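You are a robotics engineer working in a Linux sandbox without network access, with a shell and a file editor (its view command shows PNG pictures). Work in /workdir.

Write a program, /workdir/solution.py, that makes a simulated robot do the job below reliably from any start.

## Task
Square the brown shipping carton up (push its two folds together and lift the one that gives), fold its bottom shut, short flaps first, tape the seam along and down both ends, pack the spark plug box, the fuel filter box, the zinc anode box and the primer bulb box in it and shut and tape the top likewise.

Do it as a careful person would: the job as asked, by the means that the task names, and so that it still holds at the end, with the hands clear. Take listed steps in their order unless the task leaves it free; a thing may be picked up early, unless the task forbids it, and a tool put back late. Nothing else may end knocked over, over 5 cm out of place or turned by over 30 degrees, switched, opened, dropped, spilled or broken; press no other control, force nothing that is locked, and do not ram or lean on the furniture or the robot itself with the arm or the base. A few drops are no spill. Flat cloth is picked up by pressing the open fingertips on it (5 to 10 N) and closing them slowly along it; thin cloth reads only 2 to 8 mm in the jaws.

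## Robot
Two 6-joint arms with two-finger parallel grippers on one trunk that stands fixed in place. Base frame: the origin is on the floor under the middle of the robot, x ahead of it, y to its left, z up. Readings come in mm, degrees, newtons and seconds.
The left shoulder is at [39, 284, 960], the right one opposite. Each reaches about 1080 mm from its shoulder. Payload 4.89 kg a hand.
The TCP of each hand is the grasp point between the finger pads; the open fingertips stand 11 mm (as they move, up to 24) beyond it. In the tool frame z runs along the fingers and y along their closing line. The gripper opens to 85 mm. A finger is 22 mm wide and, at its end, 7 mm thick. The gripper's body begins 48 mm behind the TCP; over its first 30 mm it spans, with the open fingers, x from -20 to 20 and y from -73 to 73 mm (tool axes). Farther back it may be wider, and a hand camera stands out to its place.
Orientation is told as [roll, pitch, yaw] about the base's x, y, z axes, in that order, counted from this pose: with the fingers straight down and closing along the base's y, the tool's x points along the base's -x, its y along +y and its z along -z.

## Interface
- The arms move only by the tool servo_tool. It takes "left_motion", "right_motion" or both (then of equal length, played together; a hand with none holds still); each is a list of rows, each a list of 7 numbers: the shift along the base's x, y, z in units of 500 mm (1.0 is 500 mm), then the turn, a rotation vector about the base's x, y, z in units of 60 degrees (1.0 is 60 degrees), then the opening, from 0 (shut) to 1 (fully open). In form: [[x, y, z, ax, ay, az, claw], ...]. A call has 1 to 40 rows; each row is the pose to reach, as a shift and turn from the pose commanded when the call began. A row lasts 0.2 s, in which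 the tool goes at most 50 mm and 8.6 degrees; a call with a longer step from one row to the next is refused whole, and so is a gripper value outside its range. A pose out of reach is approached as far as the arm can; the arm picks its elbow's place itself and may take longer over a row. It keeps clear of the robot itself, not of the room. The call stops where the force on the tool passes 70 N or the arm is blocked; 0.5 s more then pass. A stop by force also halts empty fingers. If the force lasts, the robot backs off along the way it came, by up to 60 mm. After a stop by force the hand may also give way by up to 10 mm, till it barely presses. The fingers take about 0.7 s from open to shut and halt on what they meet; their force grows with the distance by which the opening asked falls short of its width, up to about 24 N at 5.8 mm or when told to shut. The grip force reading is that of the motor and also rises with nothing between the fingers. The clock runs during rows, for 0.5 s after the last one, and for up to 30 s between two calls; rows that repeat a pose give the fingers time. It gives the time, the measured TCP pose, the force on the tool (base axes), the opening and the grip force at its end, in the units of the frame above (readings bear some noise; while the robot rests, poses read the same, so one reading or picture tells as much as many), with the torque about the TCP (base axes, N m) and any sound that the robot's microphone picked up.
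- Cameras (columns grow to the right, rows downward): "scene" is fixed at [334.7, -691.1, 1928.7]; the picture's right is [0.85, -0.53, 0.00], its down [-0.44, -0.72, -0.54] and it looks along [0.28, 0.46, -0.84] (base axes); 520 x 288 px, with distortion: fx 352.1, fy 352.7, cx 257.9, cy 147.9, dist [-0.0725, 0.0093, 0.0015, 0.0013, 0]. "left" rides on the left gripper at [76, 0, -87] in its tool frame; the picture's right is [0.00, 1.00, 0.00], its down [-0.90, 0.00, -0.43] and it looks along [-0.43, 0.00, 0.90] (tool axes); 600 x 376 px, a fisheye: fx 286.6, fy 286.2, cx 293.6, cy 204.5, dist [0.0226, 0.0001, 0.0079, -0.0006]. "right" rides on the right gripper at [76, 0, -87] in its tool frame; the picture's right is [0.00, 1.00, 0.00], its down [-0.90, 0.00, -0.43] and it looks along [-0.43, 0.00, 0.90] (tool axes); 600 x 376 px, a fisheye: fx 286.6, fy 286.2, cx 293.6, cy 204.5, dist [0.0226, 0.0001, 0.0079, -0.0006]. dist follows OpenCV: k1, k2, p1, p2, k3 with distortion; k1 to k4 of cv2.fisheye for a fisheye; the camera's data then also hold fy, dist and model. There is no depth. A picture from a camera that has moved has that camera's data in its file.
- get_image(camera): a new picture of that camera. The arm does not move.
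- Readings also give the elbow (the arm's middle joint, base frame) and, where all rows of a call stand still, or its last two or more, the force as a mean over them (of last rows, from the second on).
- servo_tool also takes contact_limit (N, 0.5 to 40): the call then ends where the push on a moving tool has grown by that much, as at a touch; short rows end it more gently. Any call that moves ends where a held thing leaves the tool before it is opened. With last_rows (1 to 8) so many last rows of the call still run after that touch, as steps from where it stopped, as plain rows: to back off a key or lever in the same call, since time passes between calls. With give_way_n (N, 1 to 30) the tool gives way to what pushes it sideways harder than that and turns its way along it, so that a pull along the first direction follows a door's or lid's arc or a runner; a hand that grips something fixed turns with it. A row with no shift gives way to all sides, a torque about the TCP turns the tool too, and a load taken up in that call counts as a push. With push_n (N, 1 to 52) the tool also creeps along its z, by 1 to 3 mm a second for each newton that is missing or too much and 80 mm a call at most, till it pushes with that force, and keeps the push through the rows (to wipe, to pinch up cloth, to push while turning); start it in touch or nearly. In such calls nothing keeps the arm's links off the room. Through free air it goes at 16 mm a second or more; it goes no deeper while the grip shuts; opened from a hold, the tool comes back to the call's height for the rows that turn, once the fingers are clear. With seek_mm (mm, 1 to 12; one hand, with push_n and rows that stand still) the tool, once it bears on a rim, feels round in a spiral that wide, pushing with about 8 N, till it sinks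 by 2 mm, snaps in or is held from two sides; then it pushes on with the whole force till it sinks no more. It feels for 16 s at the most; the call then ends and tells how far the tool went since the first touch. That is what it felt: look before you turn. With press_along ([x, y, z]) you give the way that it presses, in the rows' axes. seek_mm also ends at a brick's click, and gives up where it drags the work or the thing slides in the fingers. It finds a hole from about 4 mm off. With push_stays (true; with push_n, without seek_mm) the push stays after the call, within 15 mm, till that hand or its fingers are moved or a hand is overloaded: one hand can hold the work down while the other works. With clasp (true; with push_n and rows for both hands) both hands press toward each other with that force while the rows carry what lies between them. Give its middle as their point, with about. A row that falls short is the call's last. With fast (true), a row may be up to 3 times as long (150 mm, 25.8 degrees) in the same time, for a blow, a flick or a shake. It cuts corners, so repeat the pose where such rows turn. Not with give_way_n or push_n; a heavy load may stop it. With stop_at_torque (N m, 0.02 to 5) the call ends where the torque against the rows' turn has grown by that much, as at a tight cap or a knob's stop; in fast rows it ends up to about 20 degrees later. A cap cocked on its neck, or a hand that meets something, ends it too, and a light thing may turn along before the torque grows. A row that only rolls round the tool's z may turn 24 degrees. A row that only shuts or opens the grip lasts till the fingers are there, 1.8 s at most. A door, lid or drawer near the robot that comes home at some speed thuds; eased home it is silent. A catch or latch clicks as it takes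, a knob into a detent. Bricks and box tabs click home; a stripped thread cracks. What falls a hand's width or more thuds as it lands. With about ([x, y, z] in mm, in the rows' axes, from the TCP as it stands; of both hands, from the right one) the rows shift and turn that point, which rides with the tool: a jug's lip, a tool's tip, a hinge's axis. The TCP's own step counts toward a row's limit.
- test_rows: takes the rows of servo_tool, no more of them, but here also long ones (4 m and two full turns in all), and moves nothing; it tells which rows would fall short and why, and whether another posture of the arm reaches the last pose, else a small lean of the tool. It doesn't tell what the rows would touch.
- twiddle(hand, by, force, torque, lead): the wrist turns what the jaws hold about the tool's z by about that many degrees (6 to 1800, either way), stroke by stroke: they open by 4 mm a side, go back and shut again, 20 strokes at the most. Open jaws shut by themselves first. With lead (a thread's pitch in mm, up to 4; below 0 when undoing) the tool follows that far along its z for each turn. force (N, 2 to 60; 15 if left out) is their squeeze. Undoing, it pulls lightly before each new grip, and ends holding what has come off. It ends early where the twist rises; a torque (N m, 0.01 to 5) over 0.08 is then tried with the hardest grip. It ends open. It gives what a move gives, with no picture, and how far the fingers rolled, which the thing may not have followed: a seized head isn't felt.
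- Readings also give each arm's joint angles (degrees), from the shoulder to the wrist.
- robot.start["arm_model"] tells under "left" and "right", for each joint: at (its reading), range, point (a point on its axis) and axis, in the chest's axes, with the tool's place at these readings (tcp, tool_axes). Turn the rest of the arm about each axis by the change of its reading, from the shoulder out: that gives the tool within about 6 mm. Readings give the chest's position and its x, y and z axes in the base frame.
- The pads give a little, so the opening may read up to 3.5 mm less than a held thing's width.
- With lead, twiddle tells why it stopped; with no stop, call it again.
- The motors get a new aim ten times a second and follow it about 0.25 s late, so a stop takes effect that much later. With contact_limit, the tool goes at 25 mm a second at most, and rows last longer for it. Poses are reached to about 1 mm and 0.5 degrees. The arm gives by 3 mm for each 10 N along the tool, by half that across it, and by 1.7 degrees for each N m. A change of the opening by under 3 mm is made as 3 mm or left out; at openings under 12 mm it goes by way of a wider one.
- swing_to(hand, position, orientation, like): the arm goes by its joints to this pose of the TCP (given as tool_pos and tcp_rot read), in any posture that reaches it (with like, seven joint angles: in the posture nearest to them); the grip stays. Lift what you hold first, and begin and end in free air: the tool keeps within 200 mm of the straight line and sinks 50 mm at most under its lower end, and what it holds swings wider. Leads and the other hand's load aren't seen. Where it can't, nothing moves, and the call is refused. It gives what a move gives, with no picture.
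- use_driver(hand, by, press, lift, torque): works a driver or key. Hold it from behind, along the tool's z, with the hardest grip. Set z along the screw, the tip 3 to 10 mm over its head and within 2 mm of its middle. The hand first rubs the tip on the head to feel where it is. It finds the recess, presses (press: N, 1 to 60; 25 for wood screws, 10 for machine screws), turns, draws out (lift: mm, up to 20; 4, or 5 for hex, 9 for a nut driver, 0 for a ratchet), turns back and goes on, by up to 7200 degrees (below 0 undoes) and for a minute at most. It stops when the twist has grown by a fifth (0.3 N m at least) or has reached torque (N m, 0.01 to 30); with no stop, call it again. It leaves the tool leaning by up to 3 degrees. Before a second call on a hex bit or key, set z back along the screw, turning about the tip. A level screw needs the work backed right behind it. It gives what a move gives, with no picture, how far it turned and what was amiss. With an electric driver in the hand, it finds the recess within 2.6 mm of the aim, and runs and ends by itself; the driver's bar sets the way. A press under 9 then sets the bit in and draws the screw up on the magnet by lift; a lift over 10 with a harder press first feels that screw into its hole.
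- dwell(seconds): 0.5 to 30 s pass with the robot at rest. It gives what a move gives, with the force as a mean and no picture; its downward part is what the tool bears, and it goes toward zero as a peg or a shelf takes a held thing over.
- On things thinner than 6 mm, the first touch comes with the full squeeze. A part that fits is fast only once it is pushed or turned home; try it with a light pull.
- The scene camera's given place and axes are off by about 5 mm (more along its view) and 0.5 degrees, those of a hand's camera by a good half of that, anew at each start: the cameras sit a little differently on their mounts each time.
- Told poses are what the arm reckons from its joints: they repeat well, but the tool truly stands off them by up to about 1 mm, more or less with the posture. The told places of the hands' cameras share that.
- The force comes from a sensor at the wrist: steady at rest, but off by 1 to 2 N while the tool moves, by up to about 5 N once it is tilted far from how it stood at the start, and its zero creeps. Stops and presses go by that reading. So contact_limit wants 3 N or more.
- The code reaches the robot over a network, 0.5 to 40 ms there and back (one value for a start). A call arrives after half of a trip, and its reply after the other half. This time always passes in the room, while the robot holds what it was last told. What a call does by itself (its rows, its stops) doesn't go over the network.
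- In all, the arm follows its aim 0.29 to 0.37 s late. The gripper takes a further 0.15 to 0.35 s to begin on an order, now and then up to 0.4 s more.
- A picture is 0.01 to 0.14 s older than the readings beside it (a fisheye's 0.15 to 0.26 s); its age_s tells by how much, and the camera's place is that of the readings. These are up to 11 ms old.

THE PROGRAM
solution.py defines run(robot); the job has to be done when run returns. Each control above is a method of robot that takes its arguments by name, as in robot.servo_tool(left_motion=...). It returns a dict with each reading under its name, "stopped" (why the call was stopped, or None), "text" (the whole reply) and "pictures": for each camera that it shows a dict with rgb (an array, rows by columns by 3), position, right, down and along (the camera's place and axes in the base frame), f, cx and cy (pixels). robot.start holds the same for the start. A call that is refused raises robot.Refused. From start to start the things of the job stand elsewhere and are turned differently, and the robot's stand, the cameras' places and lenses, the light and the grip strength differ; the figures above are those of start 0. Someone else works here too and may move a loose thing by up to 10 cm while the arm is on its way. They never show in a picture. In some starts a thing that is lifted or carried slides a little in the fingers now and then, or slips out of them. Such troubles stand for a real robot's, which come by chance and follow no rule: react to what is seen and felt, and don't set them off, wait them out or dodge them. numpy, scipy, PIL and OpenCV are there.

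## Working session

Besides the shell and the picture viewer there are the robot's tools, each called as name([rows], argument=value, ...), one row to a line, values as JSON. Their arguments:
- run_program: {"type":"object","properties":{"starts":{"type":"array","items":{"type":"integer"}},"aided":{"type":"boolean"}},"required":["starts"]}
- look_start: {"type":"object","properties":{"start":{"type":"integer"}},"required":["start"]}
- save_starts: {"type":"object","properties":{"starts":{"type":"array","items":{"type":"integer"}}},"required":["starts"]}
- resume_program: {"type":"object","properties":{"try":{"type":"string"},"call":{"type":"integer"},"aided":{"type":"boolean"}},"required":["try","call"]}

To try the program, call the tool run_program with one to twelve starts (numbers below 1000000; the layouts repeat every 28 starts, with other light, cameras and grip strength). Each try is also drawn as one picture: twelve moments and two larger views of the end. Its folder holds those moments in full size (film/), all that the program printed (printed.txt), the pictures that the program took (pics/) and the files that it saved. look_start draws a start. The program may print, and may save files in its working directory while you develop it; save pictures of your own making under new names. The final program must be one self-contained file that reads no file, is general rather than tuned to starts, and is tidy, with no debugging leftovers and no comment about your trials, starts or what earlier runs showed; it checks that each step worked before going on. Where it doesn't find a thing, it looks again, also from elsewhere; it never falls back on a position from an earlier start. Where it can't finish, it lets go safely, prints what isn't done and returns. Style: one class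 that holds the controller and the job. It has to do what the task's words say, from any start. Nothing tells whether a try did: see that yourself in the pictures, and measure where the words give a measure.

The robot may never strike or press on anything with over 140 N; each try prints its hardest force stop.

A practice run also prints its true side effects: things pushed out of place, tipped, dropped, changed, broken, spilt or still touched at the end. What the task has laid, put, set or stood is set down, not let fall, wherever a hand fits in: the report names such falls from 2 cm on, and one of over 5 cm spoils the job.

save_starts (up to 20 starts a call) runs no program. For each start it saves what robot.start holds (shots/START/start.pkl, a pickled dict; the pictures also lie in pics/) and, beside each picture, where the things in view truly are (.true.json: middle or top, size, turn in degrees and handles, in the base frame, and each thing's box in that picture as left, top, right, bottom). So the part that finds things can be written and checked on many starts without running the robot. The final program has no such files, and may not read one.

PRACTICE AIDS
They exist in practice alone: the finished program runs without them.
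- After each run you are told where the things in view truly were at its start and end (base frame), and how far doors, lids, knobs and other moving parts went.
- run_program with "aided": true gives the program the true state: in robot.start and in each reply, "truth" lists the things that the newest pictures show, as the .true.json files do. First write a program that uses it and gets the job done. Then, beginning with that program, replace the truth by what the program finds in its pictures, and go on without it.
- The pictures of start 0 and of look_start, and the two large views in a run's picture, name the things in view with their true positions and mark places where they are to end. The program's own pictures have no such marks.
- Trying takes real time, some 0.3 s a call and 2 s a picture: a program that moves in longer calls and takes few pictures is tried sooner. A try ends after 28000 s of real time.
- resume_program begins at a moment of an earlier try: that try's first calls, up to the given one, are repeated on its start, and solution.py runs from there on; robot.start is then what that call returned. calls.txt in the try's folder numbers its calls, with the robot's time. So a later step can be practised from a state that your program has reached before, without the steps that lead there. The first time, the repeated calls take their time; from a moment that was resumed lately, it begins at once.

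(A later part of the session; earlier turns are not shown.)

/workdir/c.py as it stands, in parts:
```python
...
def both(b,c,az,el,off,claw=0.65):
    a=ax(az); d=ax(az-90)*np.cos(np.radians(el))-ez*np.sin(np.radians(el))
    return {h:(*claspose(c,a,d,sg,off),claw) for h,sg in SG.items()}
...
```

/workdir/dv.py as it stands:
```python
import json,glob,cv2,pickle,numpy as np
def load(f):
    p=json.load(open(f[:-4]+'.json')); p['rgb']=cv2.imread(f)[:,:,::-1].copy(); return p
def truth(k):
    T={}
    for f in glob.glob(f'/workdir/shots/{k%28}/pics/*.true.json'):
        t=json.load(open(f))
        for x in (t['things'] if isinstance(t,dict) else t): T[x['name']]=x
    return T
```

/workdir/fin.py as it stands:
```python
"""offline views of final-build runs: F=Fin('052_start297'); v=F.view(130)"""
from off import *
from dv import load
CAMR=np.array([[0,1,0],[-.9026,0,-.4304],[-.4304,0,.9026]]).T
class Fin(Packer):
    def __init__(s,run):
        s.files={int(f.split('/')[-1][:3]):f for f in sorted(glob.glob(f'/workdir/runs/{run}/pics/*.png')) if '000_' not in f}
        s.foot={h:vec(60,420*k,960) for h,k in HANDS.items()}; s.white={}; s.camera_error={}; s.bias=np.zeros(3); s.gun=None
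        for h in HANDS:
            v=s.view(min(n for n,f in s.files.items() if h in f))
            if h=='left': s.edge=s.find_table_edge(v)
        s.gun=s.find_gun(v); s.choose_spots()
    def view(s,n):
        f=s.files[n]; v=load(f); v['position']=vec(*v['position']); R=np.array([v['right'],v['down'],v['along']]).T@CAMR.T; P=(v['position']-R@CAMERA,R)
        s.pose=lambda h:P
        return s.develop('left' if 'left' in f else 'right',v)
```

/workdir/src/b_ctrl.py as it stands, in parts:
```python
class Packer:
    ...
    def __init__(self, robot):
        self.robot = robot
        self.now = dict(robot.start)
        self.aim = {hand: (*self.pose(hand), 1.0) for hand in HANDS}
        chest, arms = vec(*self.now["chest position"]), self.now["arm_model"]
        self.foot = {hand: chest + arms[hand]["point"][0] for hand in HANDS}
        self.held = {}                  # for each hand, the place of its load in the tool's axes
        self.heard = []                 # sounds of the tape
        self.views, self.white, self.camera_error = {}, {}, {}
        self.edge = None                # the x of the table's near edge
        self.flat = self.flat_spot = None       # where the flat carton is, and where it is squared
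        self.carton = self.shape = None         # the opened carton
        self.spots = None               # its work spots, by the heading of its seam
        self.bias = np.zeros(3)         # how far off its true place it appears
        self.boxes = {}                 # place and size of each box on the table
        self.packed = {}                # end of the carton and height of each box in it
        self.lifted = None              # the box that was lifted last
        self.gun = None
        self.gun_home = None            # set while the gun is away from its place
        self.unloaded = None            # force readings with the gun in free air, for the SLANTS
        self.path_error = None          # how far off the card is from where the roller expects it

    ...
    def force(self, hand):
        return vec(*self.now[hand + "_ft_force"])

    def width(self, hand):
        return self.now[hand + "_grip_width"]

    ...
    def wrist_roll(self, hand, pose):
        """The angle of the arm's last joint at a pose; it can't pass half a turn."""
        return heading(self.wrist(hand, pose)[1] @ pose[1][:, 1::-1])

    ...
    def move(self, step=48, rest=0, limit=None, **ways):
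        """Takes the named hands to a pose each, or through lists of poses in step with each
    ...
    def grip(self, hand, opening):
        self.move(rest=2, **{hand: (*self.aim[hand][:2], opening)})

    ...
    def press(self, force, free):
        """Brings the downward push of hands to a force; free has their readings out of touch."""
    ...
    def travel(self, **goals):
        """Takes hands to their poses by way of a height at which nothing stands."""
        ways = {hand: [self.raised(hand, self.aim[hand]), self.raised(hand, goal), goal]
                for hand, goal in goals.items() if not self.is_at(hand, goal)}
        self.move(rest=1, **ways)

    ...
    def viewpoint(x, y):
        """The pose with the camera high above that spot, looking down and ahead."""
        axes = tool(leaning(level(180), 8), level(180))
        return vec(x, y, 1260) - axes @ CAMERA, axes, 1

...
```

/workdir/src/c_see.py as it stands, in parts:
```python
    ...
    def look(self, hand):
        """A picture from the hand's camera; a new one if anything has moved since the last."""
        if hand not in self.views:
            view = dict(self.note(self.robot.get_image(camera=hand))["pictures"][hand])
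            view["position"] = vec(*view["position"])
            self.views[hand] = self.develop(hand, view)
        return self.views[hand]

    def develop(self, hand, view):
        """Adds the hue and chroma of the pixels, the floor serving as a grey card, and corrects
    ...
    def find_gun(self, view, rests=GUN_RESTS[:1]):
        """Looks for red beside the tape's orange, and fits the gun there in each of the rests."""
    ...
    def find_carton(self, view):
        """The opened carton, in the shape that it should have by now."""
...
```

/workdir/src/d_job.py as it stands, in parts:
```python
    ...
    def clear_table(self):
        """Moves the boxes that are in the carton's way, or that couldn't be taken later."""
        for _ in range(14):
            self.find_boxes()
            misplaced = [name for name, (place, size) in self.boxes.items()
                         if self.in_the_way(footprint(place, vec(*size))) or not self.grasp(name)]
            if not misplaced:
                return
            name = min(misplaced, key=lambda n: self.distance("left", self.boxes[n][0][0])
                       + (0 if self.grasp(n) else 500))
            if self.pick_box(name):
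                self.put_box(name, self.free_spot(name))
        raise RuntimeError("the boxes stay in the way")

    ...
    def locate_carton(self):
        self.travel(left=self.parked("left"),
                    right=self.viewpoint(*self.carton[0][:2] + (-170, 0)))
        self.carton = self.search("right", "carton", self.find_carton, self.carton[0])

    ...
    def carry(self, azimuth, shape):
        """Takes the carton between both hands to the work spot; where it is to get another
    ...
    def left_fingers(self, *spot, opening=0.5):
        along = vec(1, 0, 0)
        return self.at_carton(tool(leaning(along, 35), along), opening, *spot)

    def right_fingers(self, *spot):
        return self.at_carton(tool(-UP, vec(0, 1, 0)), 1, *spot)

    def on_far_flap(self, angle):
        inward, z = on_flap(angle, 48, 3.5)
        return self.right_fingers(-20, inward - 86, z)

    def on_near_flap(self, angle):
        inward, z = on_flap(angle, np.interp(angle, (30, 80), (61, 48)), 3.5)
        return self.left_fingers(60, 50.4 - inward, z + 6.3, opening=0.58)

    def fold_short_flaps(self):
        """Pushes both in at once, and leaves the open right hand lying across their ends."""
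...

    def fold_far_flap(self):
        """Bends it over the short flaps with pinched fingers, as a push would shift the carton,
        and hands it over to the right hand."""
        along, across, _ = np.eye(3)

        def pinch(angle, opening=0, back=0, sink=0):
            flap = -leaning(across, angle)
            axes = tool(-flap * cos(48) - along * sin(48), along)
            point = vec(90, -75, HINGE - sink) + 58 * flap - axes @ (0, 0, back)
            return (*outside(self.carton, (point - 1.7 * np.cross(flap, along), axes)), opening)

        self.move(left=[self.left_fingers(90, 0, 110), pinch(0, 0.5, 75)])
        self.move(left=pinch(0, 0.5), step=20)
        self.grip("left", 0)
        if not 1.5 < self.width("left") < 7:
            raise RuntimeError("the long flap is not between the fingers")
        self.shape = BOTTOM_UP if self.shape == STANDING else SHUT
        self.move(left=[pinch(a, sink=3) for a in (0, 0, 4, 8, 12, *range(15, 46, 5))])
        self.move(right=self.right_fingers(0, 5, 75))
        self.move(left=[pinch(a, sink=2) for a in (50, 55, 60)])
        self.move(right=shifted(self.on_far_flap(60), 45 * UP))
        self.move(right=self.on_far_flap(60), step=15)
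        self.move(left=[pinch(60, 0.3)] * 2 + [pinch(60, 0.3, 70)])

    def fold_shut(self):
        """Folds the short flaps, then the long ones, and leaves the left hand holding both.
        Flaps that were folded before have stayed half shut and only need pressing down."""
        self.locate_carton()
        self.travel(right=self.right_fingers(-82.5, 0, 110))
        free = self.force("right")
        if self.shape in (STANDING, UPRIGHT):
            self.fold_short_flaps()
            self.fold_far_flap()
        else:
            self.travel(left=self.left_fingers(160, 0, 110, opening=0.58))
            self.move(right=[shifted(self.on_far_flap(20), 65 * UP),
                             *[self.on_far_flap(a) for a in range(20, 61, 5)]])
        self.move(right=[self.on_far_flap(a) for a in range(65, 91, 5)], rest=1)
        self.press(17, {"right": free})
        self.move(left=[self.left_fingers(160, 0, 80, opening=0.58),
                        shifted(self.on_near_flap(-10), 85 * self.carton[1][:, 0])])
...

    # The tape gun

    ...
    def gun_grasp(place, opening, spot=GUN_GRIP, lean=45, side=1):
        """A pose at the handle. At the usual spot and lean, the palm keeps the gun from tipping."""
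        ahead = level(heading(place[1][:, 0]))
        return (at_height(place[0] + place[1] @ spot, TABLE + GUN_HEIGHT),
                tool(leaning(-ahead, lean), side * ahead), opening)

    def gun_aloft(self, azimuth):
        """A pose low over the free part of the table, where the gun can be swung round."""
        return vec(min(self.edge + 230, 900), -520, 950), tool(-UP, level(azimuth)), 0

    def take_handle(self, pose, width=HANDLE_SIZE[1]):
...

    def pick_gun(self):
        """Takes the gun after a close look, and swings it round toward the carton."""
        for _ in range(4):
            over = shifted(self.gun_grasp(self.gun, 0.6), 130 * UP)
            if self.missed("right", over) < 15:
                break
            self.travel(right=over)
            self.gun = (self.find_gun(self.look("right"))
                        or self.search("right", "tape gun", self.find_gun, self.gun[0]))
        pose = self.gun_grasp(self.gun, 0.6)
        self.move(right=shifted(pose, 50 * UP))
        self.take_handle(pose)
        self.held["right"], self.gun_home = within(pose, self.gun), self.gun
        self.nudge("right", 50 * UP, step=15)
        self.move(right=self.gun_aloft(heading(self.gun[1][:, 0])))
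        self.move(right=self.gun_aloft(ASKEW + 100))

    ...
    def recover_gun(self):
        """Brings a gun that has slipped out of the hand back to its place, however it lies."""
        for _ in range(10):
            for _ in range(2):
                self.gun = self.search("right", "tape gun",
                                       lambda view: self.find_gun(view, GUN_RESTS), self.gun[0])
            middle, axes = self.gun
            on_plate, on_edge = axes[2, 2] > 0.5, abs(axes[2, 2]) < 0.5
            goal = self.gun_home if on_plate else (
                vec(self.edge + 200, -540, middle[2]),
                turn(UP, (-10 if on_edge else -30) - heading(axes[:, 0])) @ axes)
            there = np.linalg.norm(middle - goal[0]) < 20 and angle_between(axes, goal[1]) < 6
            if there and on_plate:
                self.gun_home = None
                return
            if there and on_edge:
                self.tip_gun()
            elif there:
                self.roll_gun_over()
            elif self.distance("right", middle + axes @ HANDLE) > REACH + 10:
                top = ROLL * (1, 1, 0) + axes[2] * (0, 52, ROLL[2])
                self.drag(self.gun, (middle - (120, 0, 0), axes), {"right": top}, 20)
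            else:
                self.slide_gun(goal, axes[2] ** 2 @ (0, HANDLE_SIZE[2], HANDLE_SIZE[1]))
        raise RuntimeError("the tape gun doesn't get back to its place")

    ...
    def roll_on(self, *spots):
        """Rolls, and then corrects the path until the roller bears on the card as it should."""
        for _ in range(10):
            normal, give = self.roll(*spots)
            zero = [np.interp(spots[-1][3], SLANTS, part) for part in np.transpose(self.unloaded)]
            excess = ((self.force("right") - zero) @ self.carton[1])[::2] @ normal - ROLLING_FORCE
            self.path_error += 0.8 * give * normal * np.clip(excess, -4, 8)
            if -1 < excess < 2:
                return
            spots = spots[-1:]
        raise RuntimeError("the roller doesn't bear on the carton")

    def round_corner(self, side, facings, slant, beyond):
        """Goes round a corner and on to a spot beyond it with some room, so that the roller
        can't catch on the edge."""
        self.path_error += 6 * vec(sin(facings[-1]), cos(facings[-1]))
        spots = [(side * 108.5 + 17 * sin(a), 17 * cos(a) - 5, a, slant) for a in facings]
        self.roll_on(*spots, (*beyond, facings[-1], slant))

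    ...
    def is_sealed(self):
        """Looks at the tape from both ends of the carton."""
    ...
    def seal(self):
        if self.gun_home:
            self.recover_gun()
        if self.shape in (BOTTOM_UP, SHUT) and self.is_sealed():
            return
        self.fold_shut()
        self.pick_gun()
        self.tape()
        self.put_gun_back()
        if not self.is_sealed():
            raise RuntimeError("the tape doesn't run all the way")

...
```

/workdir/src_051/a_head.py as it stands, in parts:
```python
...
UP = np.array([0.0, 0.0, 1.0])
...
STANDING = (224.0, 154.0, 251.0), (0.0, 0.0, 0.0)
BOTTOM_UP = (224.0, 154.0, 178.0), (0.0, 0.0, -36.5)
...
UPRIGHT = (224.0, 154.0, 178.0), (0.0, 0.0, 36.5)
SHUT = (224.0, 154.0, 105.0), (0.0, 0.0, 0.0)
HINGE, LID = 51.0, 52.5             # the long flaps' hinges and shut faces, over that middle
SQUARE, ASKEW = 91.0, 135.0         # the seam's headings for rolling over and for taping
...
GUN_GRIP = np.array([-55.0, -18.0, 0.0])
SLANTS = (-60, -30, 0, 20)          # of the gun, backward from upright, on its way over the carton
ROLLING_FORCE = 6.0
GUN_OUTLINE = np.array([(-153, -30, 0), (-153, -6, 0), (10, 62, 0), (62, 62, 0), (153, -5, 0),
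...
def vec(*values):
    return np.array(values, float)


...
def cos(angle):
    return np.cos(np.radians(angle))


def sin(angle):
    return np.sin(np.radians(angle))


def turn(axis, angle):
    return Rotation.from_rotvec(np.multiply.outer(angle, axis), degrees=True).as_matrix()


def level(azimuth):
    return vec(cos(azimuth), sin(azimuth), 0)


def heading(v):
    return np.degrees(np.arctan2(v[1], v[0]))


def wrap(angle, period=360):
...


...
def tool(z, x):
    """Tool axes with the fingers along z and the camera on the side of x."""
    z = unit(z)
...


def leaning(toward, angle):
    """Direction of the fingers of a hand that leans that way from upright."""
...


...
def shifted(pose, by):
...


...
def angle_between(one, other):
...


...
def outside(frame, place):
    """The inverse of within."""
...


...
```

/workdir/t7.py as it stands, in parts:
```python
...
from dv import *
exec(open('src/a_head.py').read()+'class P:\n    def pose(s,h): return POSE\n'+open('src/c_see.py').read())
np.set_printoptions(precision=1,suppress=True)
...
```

```bash
cd /workdir; cat > solution.py <<'E'
def run(robot):
    o = robot.start
    for h in ('left','right'): print(h, o[h+'_tool_pos'], o[h+'_tcp_rot'], o[h+'_ft_force'], o[h+'_grip_width'])
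    print([l for l in o['text'].split('\n') if 'heard' in l])
    for c in ('left','right','scene'): o = robot.get_image(camera=c)
E
grep -h "^13[3-8] " runs/053_start302/log.txt | cut -c1-175
```

```text
133 t304 roll:1381>roll:1191 L 732,-32,941 F -0.1,-0.3,12.9 g0 R 530,65,1052 F 1.4,0.8,4.0 g22 | 665,-168,866 -45.0 90 W89 B90,90,90,90 T0,-0,1,0 heard: rip 
134 t306 roll:1381>roll:1191 L 732,-32,941 F -0.3,-0.4,13.3 g0 R 516,80,1031 F 0.4,1.9,-3.8 g22 | 665,-168,866 -45.0 90 W89 B90,90,90,90 T0,-0,1,0  
135 t308 roll:1381>roll:1191 L 732,-32,941 F 0.0,-1.0,13.0 g0 R 517,78,1032 F -1.4,4.2,-3.8 g22 | 665,-168,866 -44.0 90 W89 B90,90,90,90 T0,-0,1,0  
136 t309 roll:1381>roll:1191 L 732,-33,941 F 1.2,-3.5,12.7 g0 R 519,77,1033 F -3.4,5.0,-3.2 g22 | 666,-169,866 -44.0 90 W89 B90,90,90,90 T0,-0,1,0 heard: rip 
137 t311 roll:1381>roll:1191 L 733,-33,941 F 2.0,-3.9,12.7 g0 R 519,76,1004 F -3.0,4.3,-3.1 g22 | 666,-169,866 -44.0 90 W89 B90,90,90,90 T0,-0,1,0 heard: rip 
138 t313 roll:1381>roll:1191 L 733,-33,941 F 3.0,-4.2,12.7 g0 R 520,76,1004 F -4.1,5.8,-3.2 g22 | 667,-169,866 -44.0 90 W89 B90,90,90,90 T0,-0,1,0  
```

resume_program(try="052_start302", call=137)

```text
start 302: the program ran to its end; ended at 310 s after 3 calls; force stops 0; side effects: kit carton back bottom is still touched; kit tape gun is still touched; picture: runs/056_start302/film.png
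truly, at the start (base frame, mm): spark plug box middle [801.0, 309.0, 754.0], turned 88.0 degrees; brown shipping carton inside top [761.0, -90.0, 818.0], turned -95.0 degrees; fuel filter box middle [708.0, 362.0, 760.0], turned -26.0 degrees; zinc anode box middle [765.0, 120.0, 755.0], turned -111.0 degrees; primer bulb box middle [974.0, 269.0, 761.0], turned -61.0 degrees; brown shipping carton back bottom flap middle [705.0, -236.0, 751.0], turned to 0.0 degrees (shut 90.0, open 0.0); brown shipping carton front bottom flap middle [717.0, -87.0, 742.0], turned to 0.0 degrees (shut 90.0, open 0.0); brown shipping carton left bottom flap middle [724.0, -52.0, 748.0], turned to 0.0 degrees (shut 90.0, open 0.0); brown shipping carton back wall middle [793.0, -243.0, 751.0], turned to 178.0 degrees (shut 90.0, open 0.0); brown shipping carton left wall middle [808.0, -59.0, 748.0], turned to 2.0 degrees (shut 90.0, open 0.0)
truly, at the end (base frame, mm): brown shipping carton middle [663.0, -166.0, 866.0], turned -44.0 degrees; spark plug box middle [801.0, 309.0, 754.0], turned 88.0 degrees; brown shipping carton inside top [717.0, -111.0, 911.0], turned -44.0 degrees; fuel filter box middle [708.0, 362.0, 760.0], turned -26.0 degrees; zinc anode box middle [848.0, 165.0, 755.0], turned -90.0 degrees; primer bulb box middle [928.0, 314.0, 761.0], turned -61.0 degrees; brown shipping carton back bottom flap middle [743.0, -83.0, 917.0], turned to 90.3 degrees (shut 90.0, open 0.0); brown shipping carton left bottom flap middle [664.0, -60.0, 913.0], turned to 90.0 degrees (shut 90.0, open 0.0); brown shipping carton back wall middle [770.0, -55.0, 866.0], turned to 90.0 degrees (shut 90.0, open 0.0); red tape gun middle [559.0, 48.0, 1031.0], turned -47.0 degrees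; brown shipping carton front bottom flap middle [690.0, -139.0, 917.0], turned to 90.2 degrees (shut 90.0, open 0.0); brown shipping carton left wall middle [636.0, -33.0, 866.0], turned to 90.0 degrees (shut 90.0, open 0.0); brown shipping carton right bottom flap middle [770.0, -162.0, 913.0], turned to 90.0 degrees (shut 90.0, open 0.0); brown shipping carton back top flap middle [770.0, -56.0, 778.0], turned to 0.6 degrees (shut 90.0, open 0.0); brown shipping carton left top flap middle [636.0, -33.0, 781.0], turned to 0.3 degrees (shut 90.0, open 0.0); brown shipping carton right wall middle [797.0, -188.0, 866.0], turned to 90.0 degrees (shut 90.0, open 0.0)
truly, parts that move: brown shipping carton back bottom flap turns from 90 (shut) to 0 (open) degrees: 0 at the start, 0 to 90.3 on the way, 90.3 at the end; brown shipping carton front bottom flap turns from 90 (shut) to 0 (open) degrees: 0 at the start, 0 to 90.3 on the way, 90.2 at the end; brown shipping carton left bottom flap turns from 90 (shut) to 0 (open) degrees: 0 at the start, 0 to 93.3 on the way, 90 at the end; brown shipping carton back wall turns from 90 (shut) to 0 (open) degrees: 178 at the start, 45 to 178 on the way, 90 at the end; brown shipping carton left wall turns from 90 (shut) to 0 (open) degrees: 2 at the start, 2 to 135 on the way, 90 at the end; brown shipping carton left top flap turns from 90 (shut) to 0 (open) degrees: 0 at the start, 0 to 0.4 on the way, 0.3 at the end; brown shipping carton front top flap turns from 90 (shut) to 0 (open) degrees: 0 at the start, -0.1 to 2.4 on the way, 0.9 at the end; brown shipping carton back top flap turns from 90 (shut) to 0 (open) degrees: 0 at the start, -0.9 to 1 on the way, 0.6 at the end
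left [730.8, -31.3, 940.6] [35.3, -21.2, -148.2] [2.6, -3.0, 12.7] 0.0
right [506.2, 84.6, 1043.4] [-66.8, -14.9, 75.6] [-3.9, 5.6, 12.9] 22.4
[]
```

resume_program(try="052_start302", call=138)

```text
start 302: the program ran to its end; ended at 313 s after 3 calls; force stops 0; side effects: kit carton back bottom is still touched; kit tape gun is still touched; picture: runs/057_start302/film.png
truly, at the start (base frame, mm): spark plug box middle [801.0, 309.0, 754.0], turned 88.0 degrees; brown shipping carton inside top [761.0, -90.0, 818.0], turned -95.0 degrees; fuel filter box middle [708.0, 362.0, 760.0], turned -26.0 degrees; zinc anode box middle [765.0, 120.0, 755.0], turned -111.0 degrees; primer bulb box middle [974.0, 269.0, 761.0], turned -61.0 degrees; brown shipping carton back bottom flap middle [705.0, -236.0, 751.0], turned to 0.0 degrees (shut 90.0, open 0.0); brown shipping carton front bottom flap middle [717.0, -87.0, 742.0], turned to 0.0 degrees (shut 90.0, open 0.0); brown shipping carton left bottom flap middle [724.0, -52.0, 748.0], turned to 0.0 degrees (shut 90.0, open 0.0); brown shipping carton back wall middle [793.0, -243.0, 751.0], turned to 178.0 degrees (shut 90.0, open 0.0); brown shipping carton left wall middle [808.0, -59.0, 748.0], turned to 2.0 degrees (shut 90.0, open 0.0)
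truly, at the end (base frame, mm): brown shipping carton middle [670.0, -170.0, 866.0], turned -42.0 degrees; spark plug box middle [801.0, 309.0, 754.0], turned 88.0 degrees; brown shipping carton inside top [722.0, -114.0, 911.0], turned -42.0 degrees; fuel filter box middle [708.0, 362.0, 760.0], turned -26.0 degrees; zinc anode box middle [848.0, 165.0, 755.0], turned -90.0 degrees; primer bulb box middle [928.0, 314.0, 761.0], turned -61.0 degrees; brown shipping carton back bottom flap middle [748.0, -85.0, 917.0], turned to 90.3 degrees (shut 90.0, open 0.0); brown shipping carton left bottom flap middle [668.0, -64.0, 913.0], turned to 89.9 degrees (shut 90.0, open 0.0); red tape gun middle [553.0, 53.0, 1016.0], turned -46.0 degrees; brown shipping carton back wall middle [774.0, -57.0, 866.0], turned to 90.0 degrees (shut 90.0, open 0.0); brown shipping carton front bottom flap middle [696.0, -142.0, 917.0], turned to 90.2 degrees (shut 90.0, open 0.0); brown shipping carton left wall middle [639.0, -38.0, 866.0], turned to 90.0 degrees (shut 90.0, open 0.0); brown shipping carton right bottom flap middle [776.0, -163.0, 913.0], turned to 89.9 degrees (shut 90.0, open 0.0); brown shipping carton back top flap middle [773.0, -57.0, 778.0], turned to 0.4 degrees (shut 90.0, open 0.0); brown shipping carton left top flap middle [640.0, -38.0, 781.0], turned to 0.3 degrees (shut 90.0, open 0.0); brown shipping carton right wall middle [805.0, -189.0, 866.0], turned to 90.0 degrees (shut 90.0, open 0.0)
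truly, parts that move: brown shipping carton back bottom flap turns from 90 (shut) to 0 (open) degrees: 0 at the start, 0 to 90.3 on the way, 90.3 at the end; brown shipping carton front bottom flap turns from 90 (shut) to 0 (open) degrees: 0 at the start, 0 to 90.2 on the way, 90.2 at the end; brown shipping carton left bottom flap turns from 90 (shut) to 0 (open) degrees: 0 at the start, 0 to 90 on the way, 89.9 at the end; brown shipping carton back wall turns from 90 (shut) to 0 (open) degrees: 178 at the start, 90 to 178 on the way, 90 at the end; brown shipping carton left wall turns from 90 (shut) to 0 (open) degrees: 2 at the start, 2 to 90 on the way, 90 at the end; brown shipping carton right bottom flap turns from 90 (shut) to 0 (open) degrees: 90 at the start, 89.9 to 90 on the way, 89.9 at the end; brown shipping carton back top flap turns from 90 (shut) to 0 (open) degrees: 0.6 at the start, 0.4 to 0.6 on the way, 0.4 at the end; brown shipping carton left top flap turns from 90 (shut) to 0 (open) degrees: 0.3 at the start, 0.3 to 0.3 on the way, 0.3 at the end
left [731.4, -31.9, 940.6] [35.6, -21.0, -148.3] [5.4, -5.6, 11.7] 0.0
right [501.3, 88.2, 1017.7] [-67.0, -14.7, 75.5] [-14.8, 13.5, 19.5] 29.6
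[]
```

```bash
cd /workdir
grep -A1 -h "PIC.*fold_shut:[0-9]*$" runs/05[13]*/log.txt runs/042*/log.txt | grep '^   carton' | python3 -c "
import sys,re,numpy as np
o=[]
for l in sys.stdin:
    if 'None' in l[:16]: o.append('None'); continue
    n=[float(x) for x in re.findall(r'-?\d+\.\d*',l)]; o.append('%.0f/%.0f'%(np.hypot(n[0]-n[4],n[1]-n[5]),n[3]-135))
print(*o)"
python3 - <<'E'
def sub(f, a, b):
    s=open(f).read(); assert s.count(a)==1,(f,a,s.count(a)); open(f,'w').write(s.replace(a,b))
A,B,C,J=['src/'+n for n in ('a_head.py','b_ctrl.py','c_see.py','d_job.py')]
holder=A if 'self.foot = {' in open(A).read() else B
sub(A,'ROLLING_FORCE = 6.0','ROLLING_FORCE = 7.0')
sub(holder,'''        self.bias = np.zeros(3) ''','''        self.bent = 0                   # how far its far flap has been bent so far
        self.bias = np.zeros(3) ''')
s=open(J).read()
a=s.index('    def fold_far_flap(self):'); b=s.index('    # The tape gun')
s=s[:a]+'''    def fold_far_flap(self):
        """Bends it over the short flaps with pinched fingers, as a push would shift the carton,
        and hands it over to the right hand. Let go, it keeps about half of its bend."""
        along, across, _ = np.eye(3)

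        def pinch(angle, opening=0, back=0, sink=0):
            flap = -leaning(across, angle)
            axes = tool(-flap * cos(48) - along * sin(48), along)
            point = vec(90, -75, HINGE - sink) + 58 * flap - axes @ (0, 0, back)
            return (*outside(self.carton, (point - 1.7 * np.cross(flap, along), axes)), opening)

        start = self.bent / 2
        self.move(left=[self.left_fingers(90, 0, 110), pinch(start, 0.5, 75)])
        self.move(left=pinch(start, 0.5), step=20)
        self.grip("left", 0)
        if not 1.5 < self.width("left") < 7:
            raise RuntimeError("the long flap is not between the fingers")
        self.shape, self.bent = FOLDED.get(self.shape, self.shape), 60
        self.move(left=[pinch(max(a, start), sink=3) for a in (0, 0, 4, 8, 12, *range(15, 46, 5))])
        self.move(right=self.right_fingers(0, 5, 75))
        self.move(left=[pinch(a, sink=2) for a in (50, 55, 60)])
        self.move(right=shifted(self.on_far_flap(60), 45 * UP))
        self.move(right=[self.on_far_flap(60), self.on_far_flap(67)], step=15)
        self.grip("left", 0.3)
        self.move(left=pinch(60, 0.3, 70), step=24, rest=2)

    def fold_shut(self):
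        """Folds the short flaps, then the long ones, and leaves the left hand holding both.
        Flaps that were folded before have stayed half shut and only need pressing down."""
        self.locate_carton()
        if self.has_shifted((self.spots[ASKEW], turn(UP, ASKEW))):
            self.carry(ASKEW, self.shape)
        self.travel(right=self.right_fingers(-82.5, 0, 110))
        free = self.force("right")
        if self.shape in FOLDED:
            self.bent = 0
            self.fold_short_flaps()
        else:
            self.travel(left=self.left_fingers(160, 0, 110))
        if self.bent < 90:
            self.fold_far_flap()
        else:
            self.move(right=[shifted(self.on_far_flap(20), 65 * UP),
                             *[self.on_far_flap(a) for a in range(20, 66, 5)]], rest=2)
        if np.linalg.norm(self.force("right") - free) < 2.5:
            raise RuntimeError("the far flap is not under the fingers")
        self.bent = 90
        self.move(right=[self.on_far_flap(a) for a in range(70, 91, 5)], rest=1)
        self.press(17, {"right": free})
        self.move(left=[self.left_fingers(160, 0, 80, opening=0.58),
                        shifted(self.on_near_flap(-10), 85 * self.carton[1][:, 0])])
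        free = self.force("left")
        self.move(left=[self.on_near_flap(a) for a in range(-10, 86, 5)])
        self.move(left=self.left_fingers(60, 2, 5, opening=0.58), step=3, rest=1)
        self.move(right=self.right_fingers(-20, -38, 40))
        self.press(13, {"left": free})
        self.move(right=self.viewpoint(*self.carton[0][:2] + (-170, -100)), rest=1)
        seen = self.find_carton(self.look("right"))
        if seen is None or self.has_shifted(seen):
            raise RuntimeError("the carton hasn't stayed where it was folded")
        self.carton = seen

    def has_shifted(self, place):
        return (np.linalg.norm((self.carton[0] - place[0])[:2]) > 20
                or angle_between(self.carton[1], place[1]) > 6)

'''+s[b:]
open(J,'w').write(s)
sub(A,'HINGE, LID =','FOLDED = {STANDING: BOTTOM_UP, UPRIGHT: SHUT}\nHINGE, LID =')
sub(J,'self.shape in (BOTTOM_UP, SHUT) and self.is_sealed()','self.shape not in FOLDED and self.bent == 90 and self.is_sealed()')
sub(J,'tool(-UP, level(azimuth)), 0\n','tool(-UP, level(max(azimuth, 0))), 0\n')
sub(J,'''    def pick_gun(self):
''','''    def takeable(self, place):
        """The gun's place; where the wrist can't roll that far, the place into which the
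        closing fingers will turn it."""
        roll = self.wrist_roll("right", self.gun_grasp(place, 0))
        swivel = turn(UP, np.clip(wrap(roll - 168), 0, 20))
        return outside(place, (GUN_GRIP - swivel @ GUN_GRIP, swivel))

    def pick_gun(self):
''')
sub(J,'over = shifted(self.gun_grasp(self.gun, 0.6), 130 * UP)','over = shifted(self.gun_grasp(self.takeable(self.gun), 0.6), 130 * UP)')
sub(J,'''        pose = self.gun_grasp(self.gun, 0.6)
''','''        self.gun = self.takeable(self.gun)
        pose = self.gun_grasp(self.gun, 0.6)
''')
sub(J,'''        """Rolls, and then corrects the path until the roller bears on the card as it should."""
''','''        """Rolls, and then corrects the path until the roller bears on the card as it should.
        A force against its way means that it has caught on an edge."""
''')
sub(J,'''            excess = ((self.force("right") - zero) @ self.carton[1])[::2] @ normal - ROLLING_FORCE
            self.path_error += 0.8 * give * normal * np.clip(excess, -4, 8)
            if -1 < excess < 2:
                return
            spots = spots[-1:]
''','''            force = ((self.force("right") - zero) @ self.carton[1])[::2]
            excess, caught = force @ normal - ROLLING_FORCE, force @ (-normal[1], normal[0]) > 5
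            self.path_error += normal * (6 if caught else 0.8 * give * np.clip(excess, -4, 8))
            if -1 < excess < 2 and not caught:
                return
            spots = spots[-1:]
''')
sub(J,'for _ in range(10):\n            normal, give','for _ in range(14):\n            normal, give')
sub(J,'self.path_error += 6 * vec(sin','self.path_error += 10 * vec(sin')
E
python3 - <<'E'
import re,glob,numpy as np
t=[]
for f in glob.glob('/workdir/runs/05[13]*/log.txt'):
    for l in open(f):
        if l.startswith('   roll'):
            n=[float(x) for x in re.findall(r'-?\d+\.?\d*',l)]; a=np.radians(n[2]); nm=np.sin(a),np.cos(a)
            t.append((round(-n[9]*nm[1]+n[11]*nm[0],1),n[0],n[1],n[3]))
t.sort(); print(len(t),t[-8:],t[:2])
E
python3 t13.py 626,-505 2>&1 | tail -5 | cut -c1-130
```

```text
6/0 2/-0 4/-0 2/-1 6/0 1/-0 7/-0 2/-0 6/1 3/0 9/-1 4/-1 4/2 2/-1 6/1 3/0 7/1 3/1 7/1 2/0 1/1 11/1 2/0 6/1 3/0 6/0 2/-0 2/0 6/0 3/-1 12/0 2/0 9/1 3/-0
437 [(np.float64(1.6), 100.0, 12.0, -60.0), (np.float64(1.6), 125.5, -50.0, -60.0), (np.float64(1.6), 125.5, -50.0, -60.0), (np.float64(1.7), -30.0, 12.0, 7.6), (np.float64(1.7), 10.0, 12.0, 0.0), (np.float64(1.8), 10.0, 12.0, 0.0), (np.float64(2.2), 40.0, 12.0, -20.0), (np.float64(2.3), 10.0, 12.0, 0.0)] [(np.float64(-1.8), 125.5, -50.0, -50.0), (np.float64(-1.4), 125.5, -50.0, -55.0)]
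     tape      clr 58 w2 fin tape:1276        L 180 hold_:1203  R 122 tape:1249   roll 124 l tape:1276   sing 42 r tape:1249   
     put_gun_b clr 205 w3 fin put_g:1115      L 187 put_g:1115  R 53 put_g:1115   roll 153 r put_g:1117  sing 52 l put_g:1115  
     is_sealed clr 144 w3 w2 is_se:1285       L 151 is_se:1285  R 93 is_se:1285   roll 152 r is_se:1285  sing 52 l is_se:1285  
     fold_shut clr 40 w3 w2 fold_:1044        L 175 locat:899   R 78 fold_:1034   roll 129 r locat:899   sing 77 l fold_:1030  
  15 clear the clr 160 w3 fin <lamb:1330      L 203 <lamb:1330  R 165 <lamb:1330  roll 17 l <lamb:1330   sing 79 l <lamb:1330  
```

```bash
cd /workdir; python3 - <<'E'
def sub(f, a, b):
    s=open(f).read(); assert s.count(a)==1,(f,a,s.count(a)); open(f,'w').write(s.replace(a,b))
J='src/d_job.py'
sub(J,' and self.bent == 90 and self.is_sealed()',' and self.is_sealed()')
sub(J,'''        roll = self.wrist_roll("right", self.gun_grasp(place, 0))
        swivel = turn(UP, np.clip(wrap(roll - 168), 0, 20))
''','''        excess = wrap(self.wrist_roll("right", self.gun_grasp(place, 0)) - 168)
        swivel = turn(UP, excess if 0 < excess < 24 else 0)
''')
from fin import *
from dv import load
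s=Fin('052_start302'); s.carton=(s.spots[ASKEW]+52.5*UP,turn(UP,ASKEW))
for n,sh in ((399,UPRIGHT),(428,SHUT),(440,SHUT),(457,SHUT),(469,SHUT),(484,SHUT),(496,SHUT),(512,SHUT)):
    s.shape=sh; r=s.find_carton(s.view(n)); print(n,r and (r[0],round(heading(r[1][:,0]),1))); s.carton=r or s.carton
o=[]
for k in range(28):
    v=load(f'shots/{k}/pics/000_right.png'); v['position']=vec(*v['position']); R=np.array([v['right'],v['down'],v['along']]).T@CAMR.T; P=(v['position']-R@CAMERA,R)
    s.pose=lambda h:P; s.white={}; s.camera_error={}; s.edge=600; g=s.find_gun(s.develop('right',v))
    o.append(f'{k}:'+('-' if g is None else f"{heading(g[1][:,0]):.0f}/{s.wrist_roll('right',s.gun_grasp(g,0)):.0f}"))
print(*o)
E
```

```text
399 (array([ 724.1, -117.3,  792.5]), np.float64(134.7))
428 (array([ 722.2, -117.8,  792.5]), np.float64(135.2))
440 (array([ 716.8, -112.2,  792.5]), np.float64(134.8))
457 (array([ 714.5, -113.4,  792.5]), np.float64(135.0))
469 (array([ 710.5, -106.1,  792.5]), np.float64(135.0))
484 (array([ 709.9, -106.5,  792.5]), np.float64(135.6))
496 (array([ 705.2, -101.8,  792.5]), np.float64(135.5))
512 (array([ 704.8, -102. ,  792.5]), np.float64(135.9))
0:- 1:13/152 2:- 3:- 4:- 5:- 6:- 7:- 8:- 9:- 10:- 11:- 12:- 13:- 14:- 15:- 16:- 17:- 18:- 19:9/142 20:- 21:- 22:-13/176 23:- 24:- 25:- 26:- 27:-
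```

```bash
cd /workdir && cat mk.py && cat sm.sh lg.sh && wc -l src/*.py
```

```text
#!/usr/bin/env python3
"""mk.py [final] | [last=N] [from=RUN:STEP] [plain=1]"""
import sys,glob,base64,pickle
a=dict(x.split('=') if '=' in x else (x,1) for x in sys.argv[1:])
src=''.join(open(f).read() for f in sorted(glob.glob('/workdir/src/*.py')))
if 'final' not in a:
    st=''
    if 'from' in a:
        r,k=a['from'].split(':'); f=glob.glob(f'/workdir/runs/{r}*/state{int(k):02d}.pkl')[0]; b=open(f,'rb').read(); st=base64.b64encode(b).decode(); print(f,'resume at call',pickle.loads(b)[1])
    src+=open('/workdir/dev_tail.py').read()+f"\nLAST={a.get('last','None')}\nPLAIN={a.get('plain',0)}\nSTATE='{st}'\n"
compile(src,'s','exec'); open('/workdir/solution.py','w').write(src)
#!/bin/bash
# sm.sh RUN : summary of troubles
for d in /workdir/runs/$1*/; do echo "# $(basename $d) $(grep '^== step' $d/log.txt | awk '{printf "%s:%s ",$3,$5}')"; grep -h '^!!\|taped.*False\|gun False' $d/log.txt | cut -c1-170; done
#!/bin/bash
# lg.sh [run prefix] from to : show log lines
d=$(ls -d /workdir/runs/$1* | tail -1); awk -v a=${2:-0} -v b=${3:-9999} '$1 ~ /^[0-9]+$/ {n=$1} n>=a && n<=b' $d/log.txt | sed 's/brown shipping //; s/np.float64//g; s/array//g' | cut -c1-${4:-200}
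  275 src/a_head.py
  196 src/b_ctrl.py
  165 src/c_see.py
  717 src/d_job.py
    4 src/e_run.py
 1357 total
```

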